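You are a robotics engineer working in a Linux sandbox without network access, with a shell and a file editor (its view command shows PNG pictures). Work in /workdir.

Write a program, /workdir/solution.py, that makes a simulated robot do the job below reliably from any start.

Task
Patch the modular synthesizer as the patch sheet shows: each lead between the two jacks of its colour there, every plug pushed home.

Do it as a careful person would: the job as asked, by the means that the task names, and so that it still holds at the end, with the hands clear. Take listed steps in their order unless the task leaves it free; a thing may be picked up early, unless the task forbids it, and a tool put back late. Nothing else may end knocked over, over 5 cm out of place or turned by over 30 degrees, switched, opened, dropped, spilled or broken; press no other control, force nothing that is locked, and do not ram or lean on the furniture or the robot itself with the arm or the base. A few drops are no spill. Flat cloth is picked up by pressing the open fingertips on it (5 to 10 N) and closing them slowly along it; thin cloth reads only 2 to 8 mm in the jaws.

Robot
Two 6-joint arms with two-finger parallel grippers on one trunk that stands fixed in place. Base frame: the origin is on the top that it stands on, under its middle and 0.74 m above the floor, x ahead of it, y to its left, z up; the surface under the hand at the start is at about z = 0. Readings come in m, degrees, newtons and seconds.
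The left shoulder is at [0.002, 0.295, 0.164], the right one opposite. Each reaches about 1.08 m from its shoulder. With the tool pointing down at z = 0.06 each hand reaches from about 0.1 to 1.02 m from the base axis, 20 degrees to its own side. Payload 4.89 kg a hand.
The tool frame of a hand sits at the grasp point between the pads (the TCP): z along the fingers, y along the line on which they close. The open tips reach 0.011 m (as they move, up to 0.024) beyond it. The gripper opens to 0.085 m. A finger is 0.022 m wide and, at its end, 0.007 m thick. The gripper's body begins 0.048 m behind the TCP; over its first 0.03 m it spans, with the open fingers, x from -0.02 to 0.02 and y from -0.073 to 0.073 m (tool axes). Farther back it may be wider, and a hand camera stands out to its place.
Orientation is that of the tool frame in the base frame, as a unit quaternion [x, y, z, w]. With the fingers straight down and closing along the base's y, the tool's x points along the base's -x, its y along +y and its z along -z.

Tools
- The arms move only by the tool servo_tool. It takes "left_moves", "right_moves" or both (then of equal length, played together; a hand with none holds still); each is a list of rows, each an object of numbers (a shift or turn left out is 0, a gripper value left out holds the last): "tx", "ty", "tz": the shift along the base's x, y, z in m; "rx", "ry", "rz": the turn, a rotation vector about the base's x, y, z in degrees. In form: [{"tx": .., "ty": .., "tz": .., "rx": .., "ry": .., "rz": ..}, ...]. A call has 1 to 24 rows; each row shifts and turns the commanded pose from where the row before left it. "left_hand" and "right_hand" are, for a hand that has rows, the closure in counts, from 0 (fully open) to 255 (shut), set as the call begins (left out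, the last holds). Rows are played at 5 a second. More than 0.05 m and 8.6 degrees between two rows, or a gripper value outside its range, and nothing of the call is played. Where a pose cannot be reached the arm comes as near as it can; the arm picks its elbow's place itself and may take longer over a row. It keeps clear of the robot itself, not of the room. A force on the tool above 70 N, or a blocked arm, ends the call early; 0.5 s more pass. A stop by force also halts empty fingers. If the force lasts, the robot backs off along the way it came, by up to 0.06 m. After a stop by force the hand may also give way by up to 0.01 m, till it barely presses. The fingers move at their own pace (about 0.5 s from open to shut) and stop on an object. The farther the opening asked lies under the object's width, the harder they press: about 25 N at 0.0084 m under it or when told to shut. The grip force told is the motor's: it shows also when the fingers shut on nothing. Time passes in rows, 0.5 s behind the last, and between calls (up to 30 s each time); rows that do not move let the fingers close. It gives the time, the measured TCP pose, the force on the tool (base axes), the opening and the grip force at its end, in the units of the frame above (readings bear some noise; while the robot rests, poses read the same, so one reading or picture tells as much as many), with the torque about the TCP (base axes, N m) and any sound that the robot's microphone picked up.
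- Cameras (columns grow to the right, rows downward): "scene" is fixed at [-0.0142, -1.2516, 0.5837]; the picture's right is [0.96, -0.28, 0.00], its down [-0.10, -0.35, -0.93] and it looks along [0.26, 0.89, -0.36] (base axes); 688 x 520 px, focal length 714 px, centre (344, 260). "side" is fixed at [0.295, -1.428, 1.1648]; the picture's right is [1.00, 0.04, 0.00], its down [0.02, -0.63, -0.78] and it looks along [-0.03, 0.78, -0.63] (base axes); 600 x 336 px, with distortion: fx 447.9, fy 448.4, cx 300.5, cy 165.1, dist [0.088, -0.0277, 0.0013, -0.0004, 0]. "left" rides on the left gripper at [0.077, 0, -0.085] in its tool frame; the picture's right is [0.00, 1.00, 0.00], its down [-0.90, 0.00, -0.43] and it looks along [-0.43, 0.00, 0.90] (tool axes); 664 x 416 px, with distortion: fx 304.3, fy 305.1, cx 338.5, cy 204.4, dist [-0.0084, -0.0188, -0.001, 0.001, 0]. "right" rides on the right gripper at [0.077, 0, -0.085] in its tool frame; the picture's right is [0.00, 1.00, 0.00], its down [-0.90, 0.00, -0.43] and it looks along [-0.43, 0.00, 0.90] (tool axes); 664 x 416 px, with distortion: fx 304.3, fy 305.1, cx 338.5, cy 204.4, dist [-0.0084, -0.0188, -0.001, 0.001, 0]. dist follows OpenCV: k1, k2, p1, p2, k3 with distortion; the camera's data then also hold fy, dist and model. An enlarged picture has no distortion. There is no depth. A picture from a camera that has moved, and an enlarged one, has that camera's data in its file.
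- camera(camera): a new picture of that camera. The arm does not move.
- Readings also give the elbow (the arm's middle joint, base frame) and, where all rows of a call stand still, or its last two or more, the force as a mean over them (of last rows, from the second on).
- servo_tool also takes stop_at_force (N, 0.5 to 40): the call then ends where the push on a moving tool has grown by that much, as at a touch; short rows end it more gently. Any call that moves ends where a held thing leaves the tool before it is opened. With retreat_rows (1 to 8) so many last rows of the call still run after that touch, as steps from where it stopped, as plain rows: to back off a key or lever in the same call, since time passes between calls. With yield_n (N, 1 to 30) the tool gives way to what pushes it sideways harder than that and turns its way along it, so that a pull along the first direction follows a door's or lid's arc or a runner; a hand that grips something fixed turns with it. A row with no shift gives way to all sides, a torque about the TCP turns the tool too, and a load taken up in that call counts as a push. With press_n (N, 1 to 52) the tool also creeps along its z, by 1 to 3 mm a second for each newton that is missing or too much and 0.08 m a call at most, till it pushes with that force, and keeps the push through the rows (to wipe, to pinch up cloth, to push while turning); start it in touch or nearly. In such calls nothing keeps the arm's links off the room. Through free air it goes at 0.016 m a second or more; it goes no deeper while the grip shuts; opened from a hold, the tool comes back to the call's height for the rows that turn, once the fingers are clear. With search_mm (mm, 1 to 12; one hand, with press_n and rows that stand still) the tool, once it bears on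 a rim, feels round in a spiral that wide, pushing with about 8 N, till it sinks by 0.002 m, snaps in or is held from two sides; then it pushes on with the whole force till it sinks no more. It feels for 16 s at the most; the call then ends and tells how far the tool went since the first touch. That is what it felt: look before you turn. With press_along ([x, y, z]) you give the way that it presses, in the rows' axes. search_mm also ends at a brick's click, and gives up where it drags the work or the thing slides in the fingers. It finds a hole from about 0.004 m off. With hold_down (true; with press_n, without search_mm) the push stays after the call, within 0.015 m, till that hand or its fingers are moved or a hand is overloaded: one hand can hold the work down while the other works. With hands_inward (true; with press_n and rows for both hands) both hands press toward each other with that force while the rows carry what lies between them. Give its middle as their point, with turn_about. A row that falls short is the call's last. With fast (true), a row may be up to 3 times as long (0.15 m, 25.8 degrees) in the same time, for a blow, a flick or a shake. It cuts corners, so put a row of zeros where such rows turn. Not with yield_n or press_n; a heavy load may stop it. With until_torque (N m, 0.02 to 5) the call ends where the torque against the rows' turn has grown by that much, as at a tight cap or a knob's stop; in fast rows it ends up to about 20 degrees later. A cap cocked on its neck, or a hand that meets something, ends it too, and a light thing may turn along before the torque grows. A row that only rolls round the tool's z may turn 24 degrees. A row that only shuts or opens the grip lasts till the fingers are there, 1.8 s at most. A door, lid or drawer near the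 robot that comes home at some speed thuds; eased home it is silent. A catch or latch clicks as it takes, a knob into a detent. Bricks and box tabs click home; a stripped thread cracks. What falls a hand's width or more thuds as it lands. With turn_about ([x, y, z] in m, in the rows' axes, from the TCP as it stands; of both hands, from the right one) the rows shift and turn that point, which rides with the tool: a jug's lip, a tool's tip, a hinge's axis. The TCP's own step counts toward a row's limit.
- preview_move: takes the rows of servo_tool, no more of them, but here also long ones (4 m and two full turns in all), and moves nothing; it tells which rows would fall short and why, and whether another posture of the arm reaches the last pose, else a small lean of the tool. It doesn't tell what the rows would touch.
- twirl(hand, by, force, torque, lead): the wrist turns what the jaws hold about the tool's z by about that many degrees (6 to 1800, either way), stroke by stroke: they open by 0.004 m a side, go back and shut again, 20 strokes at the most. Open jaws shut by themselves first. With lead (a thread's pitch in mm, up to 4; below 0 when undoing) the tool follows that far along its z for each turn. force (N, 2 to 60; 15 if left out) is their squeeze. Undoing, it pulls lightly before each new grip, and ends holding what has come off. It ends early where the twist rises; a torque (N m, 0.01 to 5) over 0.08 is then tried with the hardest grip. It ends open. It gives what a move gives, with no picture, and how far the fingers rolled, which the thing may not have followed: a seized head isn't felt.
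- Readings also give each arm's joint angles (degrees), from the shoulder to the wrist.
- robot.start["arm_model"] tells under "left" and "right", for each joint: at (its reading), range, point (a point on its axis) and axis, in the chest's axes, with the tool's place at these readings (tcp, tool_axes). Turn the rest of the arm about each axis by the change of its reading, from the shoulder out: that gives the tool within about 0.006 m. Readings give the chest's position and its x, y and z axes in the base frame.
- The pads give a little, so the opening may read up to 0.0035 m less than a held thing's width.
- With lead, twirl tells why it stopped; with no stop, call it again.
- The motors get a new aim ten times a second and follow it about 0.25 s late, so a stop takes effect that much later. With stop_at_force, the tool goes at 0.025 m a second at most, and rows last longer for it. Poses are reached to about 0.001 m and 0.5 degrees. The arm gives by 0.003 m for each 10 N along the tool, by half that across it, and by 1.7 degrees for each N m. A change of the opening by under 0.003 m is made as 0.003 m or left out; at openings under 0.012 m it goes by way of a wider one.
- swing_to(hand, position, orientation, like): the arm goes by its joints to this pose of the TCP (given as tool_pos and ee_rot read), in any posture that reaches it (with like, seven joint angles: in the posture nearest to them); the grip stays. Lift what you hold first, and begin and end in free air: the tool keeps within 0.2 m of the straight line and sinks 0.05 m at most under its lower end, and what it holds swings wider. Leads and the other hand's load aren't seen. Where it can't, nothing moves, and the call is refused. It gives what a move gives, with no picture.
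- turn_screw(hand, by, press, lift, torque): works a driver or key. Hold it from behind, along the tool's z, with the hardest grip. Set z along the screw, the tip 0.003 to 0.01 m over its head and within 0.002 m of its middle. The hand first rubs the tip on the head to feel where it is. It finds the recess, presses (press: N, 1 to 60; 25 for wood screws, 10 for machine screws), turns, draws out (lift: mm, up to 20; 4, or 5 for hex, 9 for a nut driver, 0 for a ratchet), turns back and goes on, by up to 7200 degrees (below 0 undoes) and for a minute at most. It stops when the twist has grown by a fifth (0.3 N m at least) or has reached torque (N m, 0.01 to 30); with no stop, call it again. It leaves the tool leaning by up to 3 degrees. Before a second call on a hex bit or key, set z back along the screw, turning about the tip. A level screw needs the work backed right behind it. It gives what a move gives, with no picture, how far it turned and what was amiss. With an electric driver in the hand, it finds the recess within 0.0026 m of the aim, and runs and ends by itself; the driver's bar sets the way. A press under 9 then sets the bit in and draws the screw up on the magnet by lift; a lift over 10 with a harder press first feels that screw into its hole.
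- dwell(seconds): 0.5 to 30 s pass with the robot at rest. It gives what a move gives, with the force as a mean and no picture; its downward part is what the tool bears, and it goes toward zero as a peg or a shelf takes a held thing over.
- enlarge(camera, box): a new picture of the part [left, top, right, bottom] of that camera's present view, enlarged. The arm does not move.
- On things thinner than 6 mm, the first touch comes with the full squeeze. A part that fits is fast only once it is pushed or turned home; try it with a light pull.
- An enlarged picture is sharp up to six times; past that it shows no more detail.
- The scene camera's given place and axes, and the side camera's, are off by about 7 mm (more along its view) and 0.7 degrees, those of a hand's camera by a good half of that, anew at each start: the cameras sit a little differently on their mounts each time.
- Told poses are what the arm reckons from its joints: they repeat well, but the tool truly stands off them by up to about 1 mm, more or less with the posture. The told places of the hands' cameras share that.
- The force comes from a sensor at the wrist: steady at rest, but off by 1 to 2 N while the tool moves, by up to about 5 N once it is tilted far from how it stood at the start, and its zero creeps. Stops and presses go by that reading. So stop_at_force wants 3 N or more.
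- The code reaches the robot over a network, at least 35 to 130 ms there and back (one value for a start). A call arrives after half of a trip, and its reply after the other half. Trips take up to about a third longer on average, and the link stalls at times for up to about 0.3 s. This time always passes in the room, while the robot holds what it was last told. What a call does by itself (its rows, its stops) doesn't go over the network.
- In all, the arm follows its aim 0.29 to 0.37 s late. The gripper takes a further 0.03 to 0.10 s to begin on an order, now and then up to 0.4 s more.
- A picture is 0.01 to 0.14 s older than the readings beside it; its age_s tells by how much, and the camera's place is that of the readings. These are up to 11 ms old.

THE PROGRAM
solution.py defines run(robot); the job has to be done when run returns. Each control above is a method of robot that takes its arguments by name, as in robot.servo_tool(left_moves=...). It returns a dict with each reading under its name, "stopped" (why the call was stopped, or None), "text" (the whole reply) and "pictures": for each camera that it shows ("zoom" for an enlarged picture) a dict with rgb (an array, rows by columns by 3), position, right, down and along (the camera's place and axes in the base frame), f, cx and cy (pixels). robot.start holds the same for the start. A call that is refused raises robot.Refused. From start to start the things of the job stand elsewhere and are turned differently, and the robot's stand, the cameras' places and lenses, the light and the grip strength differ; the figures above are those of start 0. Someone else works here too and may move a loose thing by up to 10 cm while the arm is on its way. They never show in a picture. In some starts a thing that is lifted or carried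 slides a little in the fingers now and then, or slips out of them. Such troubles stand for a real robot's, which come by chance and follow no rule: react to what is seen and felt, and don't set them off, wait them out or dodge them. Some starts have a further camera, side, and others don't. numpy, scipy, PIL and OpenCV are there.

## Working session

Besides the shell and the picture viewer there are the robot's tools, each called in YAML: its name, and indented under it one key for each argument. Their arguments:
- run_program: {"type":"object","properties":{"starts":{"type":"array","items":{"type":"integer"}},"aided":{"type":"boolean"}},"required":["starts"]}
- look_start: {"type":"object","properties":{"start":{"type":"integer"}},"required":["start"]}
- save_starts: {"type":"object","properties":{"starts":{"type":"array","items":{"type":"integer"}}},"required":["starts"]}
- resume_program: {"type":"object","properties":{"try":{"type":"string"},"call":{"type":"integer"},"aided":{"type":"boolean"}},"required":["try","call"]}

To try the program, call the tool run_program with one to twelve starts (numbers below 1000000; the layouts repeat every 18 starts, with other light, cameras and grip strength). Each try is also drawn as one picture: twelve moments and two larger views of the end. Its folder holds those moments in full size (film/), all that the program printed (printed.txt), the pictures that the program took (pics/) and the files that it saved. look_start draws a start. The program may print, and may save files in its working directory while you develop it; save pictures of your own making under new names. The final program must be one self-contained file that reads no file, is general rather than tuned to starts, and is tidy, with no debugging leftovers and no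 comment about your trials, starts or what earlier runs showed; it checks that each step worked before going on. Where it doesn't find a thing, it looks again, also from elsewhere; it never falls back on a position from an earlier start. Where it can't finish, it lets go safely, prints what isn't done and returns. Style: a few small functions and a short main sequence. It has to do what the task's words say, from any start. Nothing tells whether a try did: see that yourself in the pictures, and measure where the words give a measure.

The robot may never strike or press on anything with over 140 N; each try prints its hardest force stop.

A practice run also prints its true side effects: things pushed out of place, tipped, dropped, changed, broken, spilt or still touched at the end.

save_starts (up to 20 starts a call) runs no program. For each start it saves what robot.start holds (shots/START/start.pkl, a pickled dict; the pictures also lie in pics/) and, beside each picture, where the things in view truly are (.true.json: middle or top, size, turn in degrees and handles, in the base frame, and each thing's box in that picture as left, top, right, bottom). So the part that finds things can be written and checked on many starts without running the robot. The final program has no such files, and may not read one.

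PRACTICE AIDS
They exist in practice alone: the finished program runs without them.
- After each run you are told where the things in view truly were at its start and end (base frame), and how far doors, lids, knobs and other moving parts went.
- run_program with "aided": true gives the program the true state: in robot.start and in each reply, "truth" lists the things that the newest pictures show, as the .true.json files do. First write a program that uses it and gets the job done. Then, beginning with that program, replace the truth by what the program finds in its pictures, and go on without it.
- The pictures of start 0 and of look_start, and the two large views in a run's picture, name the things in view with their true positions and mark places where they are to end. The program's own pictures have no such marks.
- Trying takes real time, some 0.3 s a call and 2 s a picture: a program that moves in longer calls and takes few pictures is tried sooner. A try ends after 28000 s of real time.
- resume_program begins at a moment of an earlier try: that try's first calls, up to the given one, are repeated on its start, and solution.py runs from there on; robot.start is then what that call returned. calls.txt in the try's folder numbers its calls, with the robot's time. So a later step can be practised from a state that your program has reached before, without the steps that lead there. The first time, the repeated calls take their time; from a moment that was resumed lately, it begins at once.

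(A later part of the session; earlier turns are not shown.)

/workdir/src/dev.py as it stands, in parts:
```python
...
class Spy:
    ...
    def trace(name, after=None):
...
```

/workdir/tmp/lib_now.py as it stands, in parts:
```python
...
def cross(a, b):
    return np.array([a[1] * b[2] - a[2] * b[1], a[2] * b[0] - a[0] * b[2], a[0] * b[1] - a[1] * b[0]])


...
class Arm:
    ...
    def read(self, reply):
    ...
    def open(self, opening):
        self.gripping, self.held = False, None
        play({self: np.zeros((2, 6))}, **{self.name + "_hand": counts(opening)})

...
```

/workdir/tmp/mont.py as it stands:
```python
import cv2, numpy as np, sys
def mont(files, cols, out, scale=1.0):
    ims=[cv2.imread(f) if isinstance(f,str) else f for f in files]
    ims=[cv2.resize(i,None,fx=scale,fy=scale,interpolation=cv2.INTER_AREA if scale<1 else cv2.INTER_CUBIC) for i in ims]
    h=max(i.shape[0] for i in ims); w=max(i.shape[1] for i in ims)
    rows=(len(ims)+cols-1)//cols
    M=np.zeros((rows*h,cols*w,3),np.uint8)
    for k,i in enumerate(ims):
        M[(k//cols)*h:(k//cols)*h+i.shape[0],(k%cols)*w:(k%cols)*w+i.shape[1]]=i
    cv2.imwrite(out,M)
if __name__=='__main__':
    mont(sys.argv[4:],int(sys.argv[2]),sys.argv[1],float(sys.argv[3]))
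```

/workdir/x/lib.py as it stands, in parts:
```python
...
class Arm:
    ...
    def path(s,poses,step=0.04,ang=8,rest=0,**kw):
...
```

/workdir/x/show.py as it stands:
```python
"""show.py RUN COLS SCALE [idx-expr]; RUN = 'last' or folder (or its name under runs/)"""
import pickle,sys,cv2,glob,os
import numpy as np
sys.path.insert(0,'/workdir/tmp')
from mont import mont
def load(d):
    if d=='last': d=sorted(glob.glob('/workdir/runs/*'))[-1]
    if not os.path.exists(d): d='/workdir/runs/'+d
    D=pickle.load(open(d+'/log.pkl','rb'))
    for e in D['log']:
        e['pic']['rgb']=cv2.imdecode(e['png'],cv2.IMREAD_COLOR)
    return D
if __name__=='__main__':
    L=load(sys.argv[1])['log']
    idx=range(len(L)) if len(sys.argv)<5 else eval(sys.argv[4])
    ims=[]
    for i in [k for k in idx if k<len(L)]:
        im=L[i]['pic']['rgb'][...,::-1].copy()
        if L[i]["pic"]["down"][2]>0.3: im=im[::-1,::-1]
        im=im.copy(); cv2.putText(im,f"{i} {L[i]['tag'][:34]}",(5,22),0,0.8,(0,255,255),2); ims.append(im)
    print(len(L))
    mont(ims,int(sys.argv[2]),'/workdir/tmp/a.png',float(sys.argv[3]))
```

```bash
cd /workdir; python x/show.py 022_start5 4 0.7; cat runs/020_start9/trace.txt | cut -c1-220
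```

```text
8
[42 t75.6 p17] survey {'red': [(0), (12)], 'yellow': [(1), (16)], 'orange': [(6), (19)], 'purple': [(15), (7)], 'blue': [(2), (14)], 'green': [(4), (18)]} [ 0.3677 -0.0499  0.0481] [0.5762 0.0848 0.1635]
[44 t81.3 p18]  find rough_places orange []
[46 t84.0 p19]  find rough_places orange []
[49 t89.1 p20]  find rough_places orange []
[51 t91.9 p21]  find rough_places orange ['1.00 [0.3395 0.2181 0.0055] [-0.32 -0.94  0.11] err [-0.9 -1.   1.6]', '1.00 [0.3767 0.2043 0.0055] [-0.34 -0.94  0.04] err [-0.3 -0.2  0.9]']
[57 t100.1 p24]  find lying_plugs orange ['1.00 [0.3383 0.2183 0.0067] [-0.35 -0.94  0.02] err [ 0.1 -1.1 -0.5]', '1.00 [0.3753 0.2049 0.0065] [-0.35 -0.94  0.01] err [ 1.1 -0.7 -0.4]']
[57 t100.1 p24] plan_pick ('left', ([0.3383, 0.2183, 0.0067]), ([ 1., -0., -0.]), 0.024)
[62 t111.2 p25]  find pick_up orange ['1.00 [0.3391 0.2176 0.0066] [-0.33 -0.93  0.18] err [-0.6 -0.3  1.3]']
[64 t115.8 p25]  creep left False rest mm [-0.3 -0.1  0.1] F [-0.2 -0.1 -0.5] w 0.0228
[66 t122.2 p25] pick_up
[75 t148.9 p27]  find hanging_plug orange ['0.97 [ 0.2101 -0.0096  0.1818] [-0.05  0.07 -1.  ] err [0.4 1.4 1.8]']
[80 t155.2 p29]  find hanging_plug orange ['1.00 [ 0.2099 -0.0093  0.1815] [-0.02  0.09 -1.  ] err [0.9 1.3 2.1]']
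[84 t161.7 p30] check_hold true-held(n,y,a) [([-1.9, -0.4, -1.7])] right True 0.0109 (([-0.3, -0. , -0.2]), (35.0), (0.0))
[84 t161.7 p30] check_hold true-held(n,y,a) [([7.1, 0.1, 0.3])] left False 0.0109 None
[92 t175.7 p32]  find hanging_plug orange ['0.91 [0.2436 0.0004 0.2235] [ 0.21 -0.06 -0.98] err [ 0.6 -1.   2.2]']
[97 t182.0 p34]  find hanging_plug orange ['1.00 [0.2433 0.0001 0.2237] [ 0.21 -0.04 -0.98] err [ 0.8 -0.5  2. ]']
[101 t188.6 p35] check_hold true-held(n,y,a) [([ 0.5,  0.5, -1.9])] left True 0.0109 (([-0.2,  0. ,  0. ]), (35.1), (-0.0))
[102 t188.6 p36] check_hold true-held(n,y,a) [([-1.5, -0.7, -1.2])] right True 0.0109 (([-0.5, -0. , -0.4]), (35.0), (0.0))
[102 t188.6 p36] share_lead
[104 t199.5 p36] plan_jack 135
[106 t200.6 p37] check_hold true-held(n,y,a) [([ 0.3,  0.2, -1.4])] left True 0.0109 (([-0.1,  0. ,  0.3]), (35.1), (-0.0))
[109 t205.0 p38] pin_tip [-0.1 -0.1  0.2]
[109 t205.0 p38] find_hole [-1.1  0.1  0. ]
[109 t205.0 p38] take_aim [-1.7  0.6 -1.5]
[114 t213.0 p38] sink 8.8
[114 t213.0 p38] set_in left 6 [ 0.4 -1.5  3.8]
[119 t222.9 p38]   call servo_tool ['stop_at_force'] stopped in row 16 (left hand): the force on the tool changed by as much as was asked; the commanded pose now l ['heard: snap']
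[119 t222.9 p38]  creep left True rest mm [-0.5  0.5 18.4] F [-1.   2.3  1.3] w 0.0069
[122 t226.4 p39] rise_in 6 0.1 [[0.326, -0.096, 0.059], [0.247, -0.213, 0.152]]
[125 t235.2 p39] push_home
[125 t235.2 p39] plan_jack -105
[127 t238.9 p40] check_hold true-held(n,y,a) [([-1.7, -1.2, -1.6])] right True 0.0109 (([-0.4,  0. , -0.3]), (35.0), (0.0))
[130 t243.1 p41] pin_tip [ 0.4 -0.1  0.4]
[130 t243.1 p41] find_hole [-0.6 -4.1  0. ]
[130 t243.1 p41] take_aim [ 3.1 -0.  -0.8]
[133 t248.6 p41] sink 8.6
[133 t248.6 p41] set_in right 19 [-0.9 -3.2  4.6]
[138 t257.9 p41]   call servo_tool ['stop_at_force'] stopped in row 14 (right hand): the force on the tool changed by as much as was asked; the commanded pose now  ['heard: snap']
[138 t257.9 p41]  creep right True rest mm [ 0.8 -0.1 18.1] F [0.1 0.2 1.9] w 0.0069
[141 t261.4 p42] rise_in 19 -2.1 [[0.326, -0.096, 0.059], [0.363, -0.187, 0.059]]
[144 t269.6 p42] push_home
[144 t269.6 p42]  find rough_places purple []
[144 t269.6 p42]  find rough_places purple ['1.00 [ 0.4609 -0.2391  0.0055] [-0.41  0.91  0.09]', '1.00 [ 0.4976 -0.2243  0.0056] [-0.4   0.92  0.05]']
[150 t279.8 p45]  find lying_plugs purple ['1.00 [ 0.4617 -0.2389  0.0045] [-0.37  0.92 -0.08]', '1.00 [ 0.4983 -0.2237  0.0046] [-0.37  0.93 -0.07]']
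[150 t279.8 p45] plan_pick ('right', ([ 0.4617, -0.2389,  0.0045]), ([ 1., -0.,  0.]), 0.024)
[154 t288.0 p46]  find pick_up purple ['1.00 [ 0.4622 -0.2394  0.0049] [-0.38  0.92  0.06]']
[156 t292.8 p46]  creep right False rest mm [ 0.  -0.1 -0.4] F [ 0.1 -0.2  0.1] w 0.0228
[158 t299.2 p46] pick_up
[167 t326.0 p48]  find hanging_plug purple ['1.00 [0.2086 0.0092 0.1838] [-0.05 -0.1  -0.99]']
[172 t332.1 p50]  find hanging_plug purple ['1.00 [0.2088 0.0096 0.1841] [-0.02 -0.08 -1.  ]']
[176 t338.4 p51] check_hold true-held(n,y,a) [] left True 0.0109 (([-0.4,  0. , -0. ]), (35.0), (-0.0))
[176 t338.4 p51] check_hold true-held(n,y,a) [] right False 0.0109 None
[184 t352.4 p53]  find hanging_plug purple ['1.00 [ 0.2491 -0.0043  0.2282] [ 0.21  0.03 -0.98]']
[189 t358.5 p55]  find hanging_plug purple ['1.00 [ 0.2493 -0.0052  0.2286] [ 0.23 -0.01 -0.97]']
[193 t365.5 p56] check_hold true-held(n,y,a) [] right True 0.0109 (([-0.4, -0. , -0.4]), (34.9), (0.0))
[194 t365.5 p57] check_hold true-held(n,y,a) [] left True 0.0109 (([0.3, 0. , 1. ]), (35.0), (-0.0))
[194 t365.5 p57] share_lead
[197 t379.3 p57] plan_jack -165
[199 t380.5 p58] check_hold true-held(n,y,a) [] right True 0.0109 (([-0.6, -0. , -0.6]), (34.9), (0.0))
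[202 t384.8 p59] pin_tip [ 0.1 -0.5  1.6]
[202 t384.8 p59] find_hole [-1.2 -1.8  0. ]
[202 t384.8 p59] take_aim [ 4.   0.8 -0.8]
[205 t390.4 p59] sink 8.0
[205 t390.4 p59] set_in right 7 [-2.6 -1.4  5.4]
[210 t400.5 p59]   call servo_tool ['stop_at_force'] stopped in row 16 (right hand): the force on the tool changed by as much as was asked; the commanded pose now  ['heard: snap']
[210 t400.5 p59]  creep right True rest mm [-0.2  0.3 17.9] F [0.6 0.2 0.5] w 0.0073
[213 t404.0 p60] rise_in 7 -0.9 []
[216 t411.0 p60] push_home
[216 t411.0 p60] plan_jack 135
[219 t418.0 p61] check_hold true-held(n,y,a) [] left True 0.0109 (([0.5, 0. , 1.2]), (35.0), (-0.0))
[222 t422.5 p62] pin_tip [-0.2 -0.2  0.3]
[222 t422.5 p62] find_hole [-0.7  0.7  0. ]
[222 t422.5 p62] take_aim [-1.1 -0.3 -1.6]
[226 t429.3 p62] sink 8.0
[226 t429.3 p62] set_in left 15 [ 0.6 -0.3  4.4]
[231 t438.8 p62]   call servo_tool ['stop_at_force'] stopped in row 16 (left hand): the force on the tool changed by as much as was asked; the commanded pose now l ['heard: snap']
[231 t438.8 p62]  creep left True rest mm [ 0.  -0.5 17.7] F [0.2 0.2 2.1] w 0.0073
[234 t442.3 p63] rise_in 15 0.0 []
[237 t450.7 p63] push_home
[237 t450.7 p63]  find rough_places green ['1.00 [ 0.2083 -0.1635  0.0055] [-0.44  0.9   0.03] err [1.1 0.9 0.8]', '0.99 [ 0.2441 -0.1461  0.0055] [-0.44  0.89  0.11] err [1.2 0.4 1.7]']
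[243 t459.4 p66]  find lying_plugs green ['1.00 [ 0.2093 -0.1624  0.004 ] [-0.42  0.9  -0.06] err [ 0.2 -0.1  1.4]', '1.00 [ 0.2453 -0.1454  0.0039] [-0.42  0.91 -0.06] err [ 0.4 -0.1  1.5]']
[243 t459.4 p66] plan_pick ('right', ([ 0.2093, -0.1624,  0.004 ]), ([ 1., -0.,  0.]), 0.024)
[247 t467.3 p67]  find pick_up green ['1.00 [ 0.2097 -0.1637  0.0035] [-0.42  0.89  0.15] err [-0.2  1.1  4.1]']
[249 t471.9 p67]  creep right False rest mm [-0.4  0.6 -0. ] F [0.3 0.1 0.1] w 0.0228
[251 t478.4 p67] pick_up
[260 t505.2 p69]  find hanging_plug green ['1.00 [0.2071 0.0094 0.1801] [-0.01 -0.08 -1.  ] err [-0.2 -1.3  1.4]']
[265 t511.3 p71]  find hanging_plug green ['1.00 [0.206  0.0092 0.1797] [-0.01 -0.07 -1.  ] err [ 0.9 -1.   1.8]']
[269 t517.5 p72] check_hold true-held(n,y,a) [([-0.3, -0.1, -1.2])] left True 0.0109 (([ 0. , -0. , -0.6]), (34.9), (0.0))
[269 t517.5 p72] check_hold true-held(n,y,a) [([ 8. , -0.9, -1.4])] right False 0.0109 None
[277 t531.5 p74]  find hanging_plug green ['1.00 [ 0.25   -0.0034  0.2226] [ 0.2   0.02 -0.98] err [0.  1.7 2.1]']
[282 t537.4 p76]  find hanging_plug green ['1.00 [ 0.2499 -0.0035  0.2228] [ 0.2   0.   -0.98] err [0.2 1.6 1.9]']
[285 t543.9 p76] check_hold true-held(n,y,a) [([-1.2, -1.2, -0.8])] right False 0.0 None
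[287 t546.6 p76] share_lead TROUBLE the hanging green plug was not caught well
[287 t546.6 p76] TROUBLE the hanging green plug was not caught well
```

View /workdir/tmp/a.png

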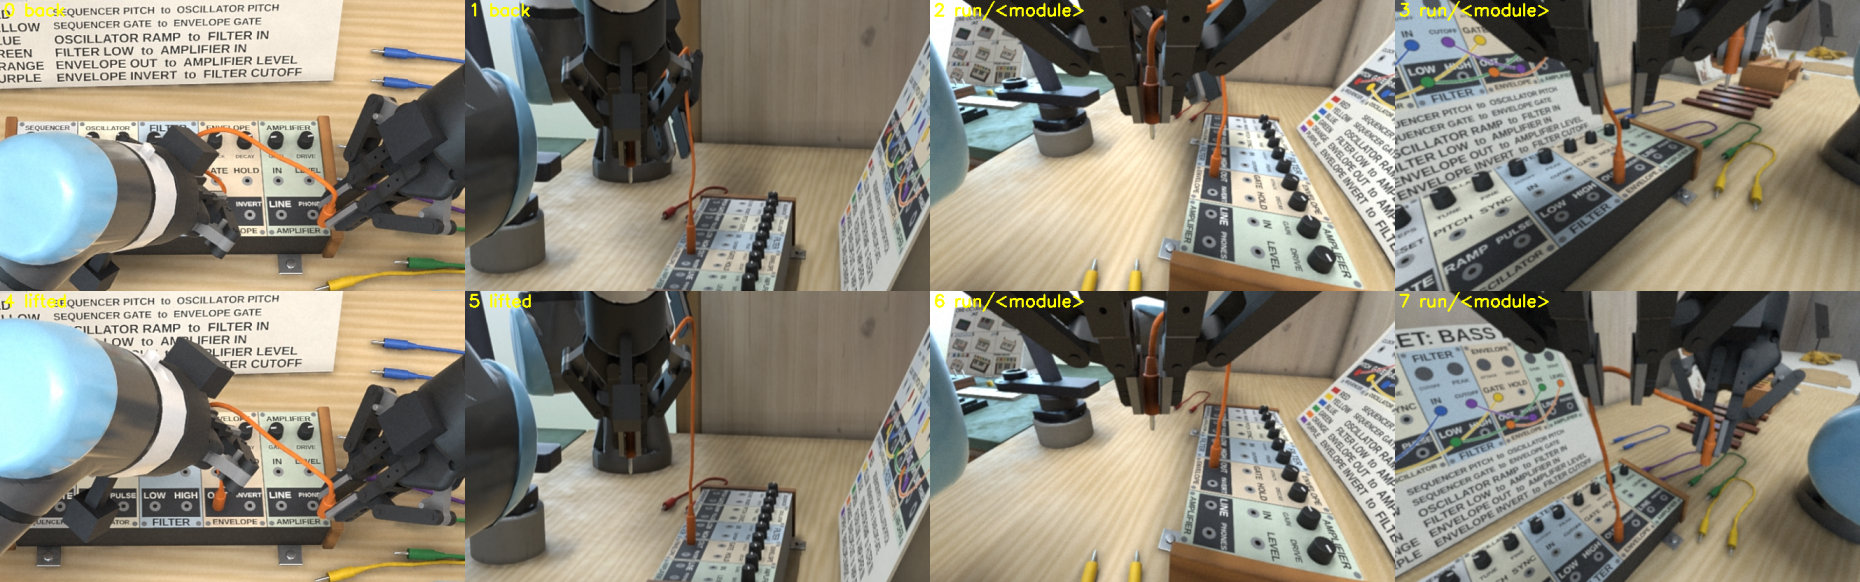

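```bash
cd /workdir; python x/show.py 022_start5 2 1.3 "[1,3,5,7]"
```

```text
8
```

View /workdir/tmp/a.png

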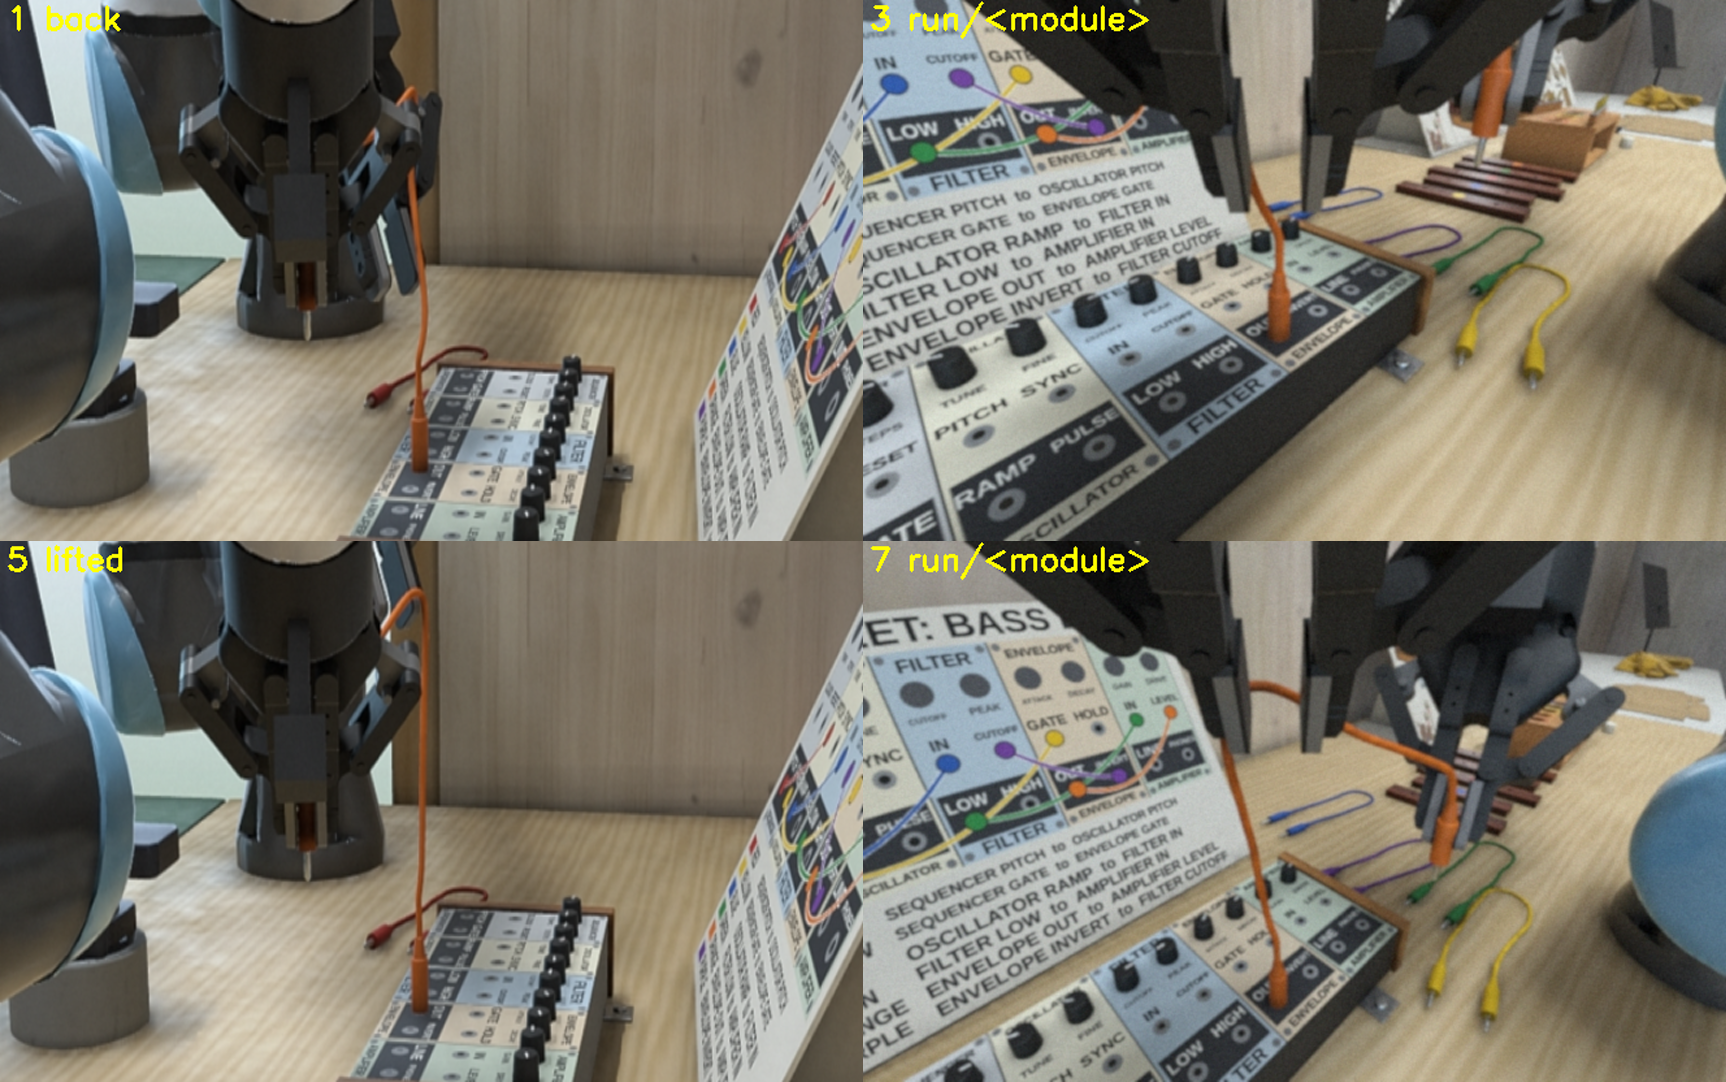

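```bash
cd /workdir; cat > tmp/t10.py <<'E'
import sys,pickle,glob,re,numpy as np
np.set_printoptions(precision=2,suppress=True)
for d in sys.argv[1:]:
    D=pickle.load(open(d+'/log.pkl','rb'))
    import os
    T=open(d+'/trace.txt').read() if os.path.exists(d+'/trace.txt') else open(d+'/printed.txt').read()
    picks=re.findall(r"plan_pick \('(\w+)', \(\[([^\]]*)\]\), \(\[([^\]]*)\]",T)
    k=0
    for f in D['finds']:
        if f['caller']=='lying_plugs' and len(f['plugs'])==2 and k<len(picks):
            name,face,ax=picks[k]; k+=1
            face=np.array([float(x) for x in face.split(',')])
            P=sorted(f['plugs'],key=lambda p:np.linalg.norm(p[0]-face))
            side=np.sign(np.cross(P[0][1],P[1][0]-P[0][0])[2])*(1 if name=='left' else -1)
            print(d[-7:],f['colour'],name,'chir',side,'way',ax)
        if f['caller']=='hanging_plug' and f['plugs'] and f['high'][0]-f['low'][0]<0.06: print('     hang',f['plugs'][0][0]*1000,f['plugs'][0][1])
    print([l[-70:] for l in T.splitlines() if 'TROUBLE' in l][-1:])
E
python tmp/t10.py runs/020_*; cat runs/021_start10/trace.txt | cut -c1-400
```

```text
_start0 orange left chir 1.0 way  1.,  0., -0.
     hang [211.3   -8.57 179.51] [-0.01  0.09 -1.  ]
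     hang [243.93  -6.93 222.32] [ 0.2  -0.01 -0.98]
['[100 t193.4 p33] TROUBLE the hanging orange plug was not caught well']
start10 orange left chir 1.0 way  1.,  0., -0.
     hang [173.9   -9.11 174.62] [-0.02  0.1  -1.  ]
     hang [208.96  -1.83 222.12] [ 0.17  0.02 -0.98]
['[98 t186.9 p32] TROUBLE the hanging orange plug was not caught well']
start14 orange left chir -1.0 way  0.97,  0.  , -0.26
['[57 t109.1 p23] TROUBLE the orange plug no longer lies where it did']
_start2 orange left chir 1.0 way  1., -0.,  0.
     hang [182.38 -12.38 186.12] [-0.05  0.09 -0.99]
     hang [214.3    0.96 227.34] [ 0.33 -0.13 -0.94]
_start2 purple right chir -1.0 way 1., 0., 0.
     hang [194.79  21.26 189.85] [ 0.11 -0.02 -0.99]
     hang [191.7   -4.19 215.84] [ 0.21 -0.01 -0.98]
['[235 t446.2 p62] TROUBLE the plug in jack 15 did not go home']
_start5 orange left chir 1.0 way  1., -0.,  0.
     hang [180.98 -10.83 181.05] [-0.02  0.1  -0.99]
     hang [214.6    1.93 223.97] [ 0.26 -0.07 -0.96]
['[124 t249.2 p39] TROUBLE the orange plug has slid in the right hand']
_start9 orange left chir 1.0 way  1., -0., -0.
     hang [209.94  -9.27 181.5 ] [-0.02  0.09 -1.  ]
     hang [243.32   0.05 223.69] [ 0.21 -0.04 -0.98]
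_start9 purple right chir 1.0 way  1., -0.,  0.
     hang [208.77   9.6  184.06] [-0.02 -0.08 -1.  ]
     hang [249.35  -5.16 228.63] [ 0.23 -0.01 -0.97]
_start9 green right chir 1.0 way  1., -0.,  0.
     hang [205.98   9.22 179.75] [-0.01 -0.07 -1.  ]
     hang [249.9   -3.52 222.8 ] [ 0.2   0.   -0.98]
['[287 t546.6 p76] TROUBLE the hanging green plug was not caught well']
[11 t174.3 p2] CORD 0.23:[-9  1] 0.26:[-12   1] 0.29:[-6 64] 0.32:[-6 61] 0.35:[-3 16] 0.38:[ 6 43] 0.41:[ 9 31] 0.44:[ 6 21] 0.47:[2 3]
```

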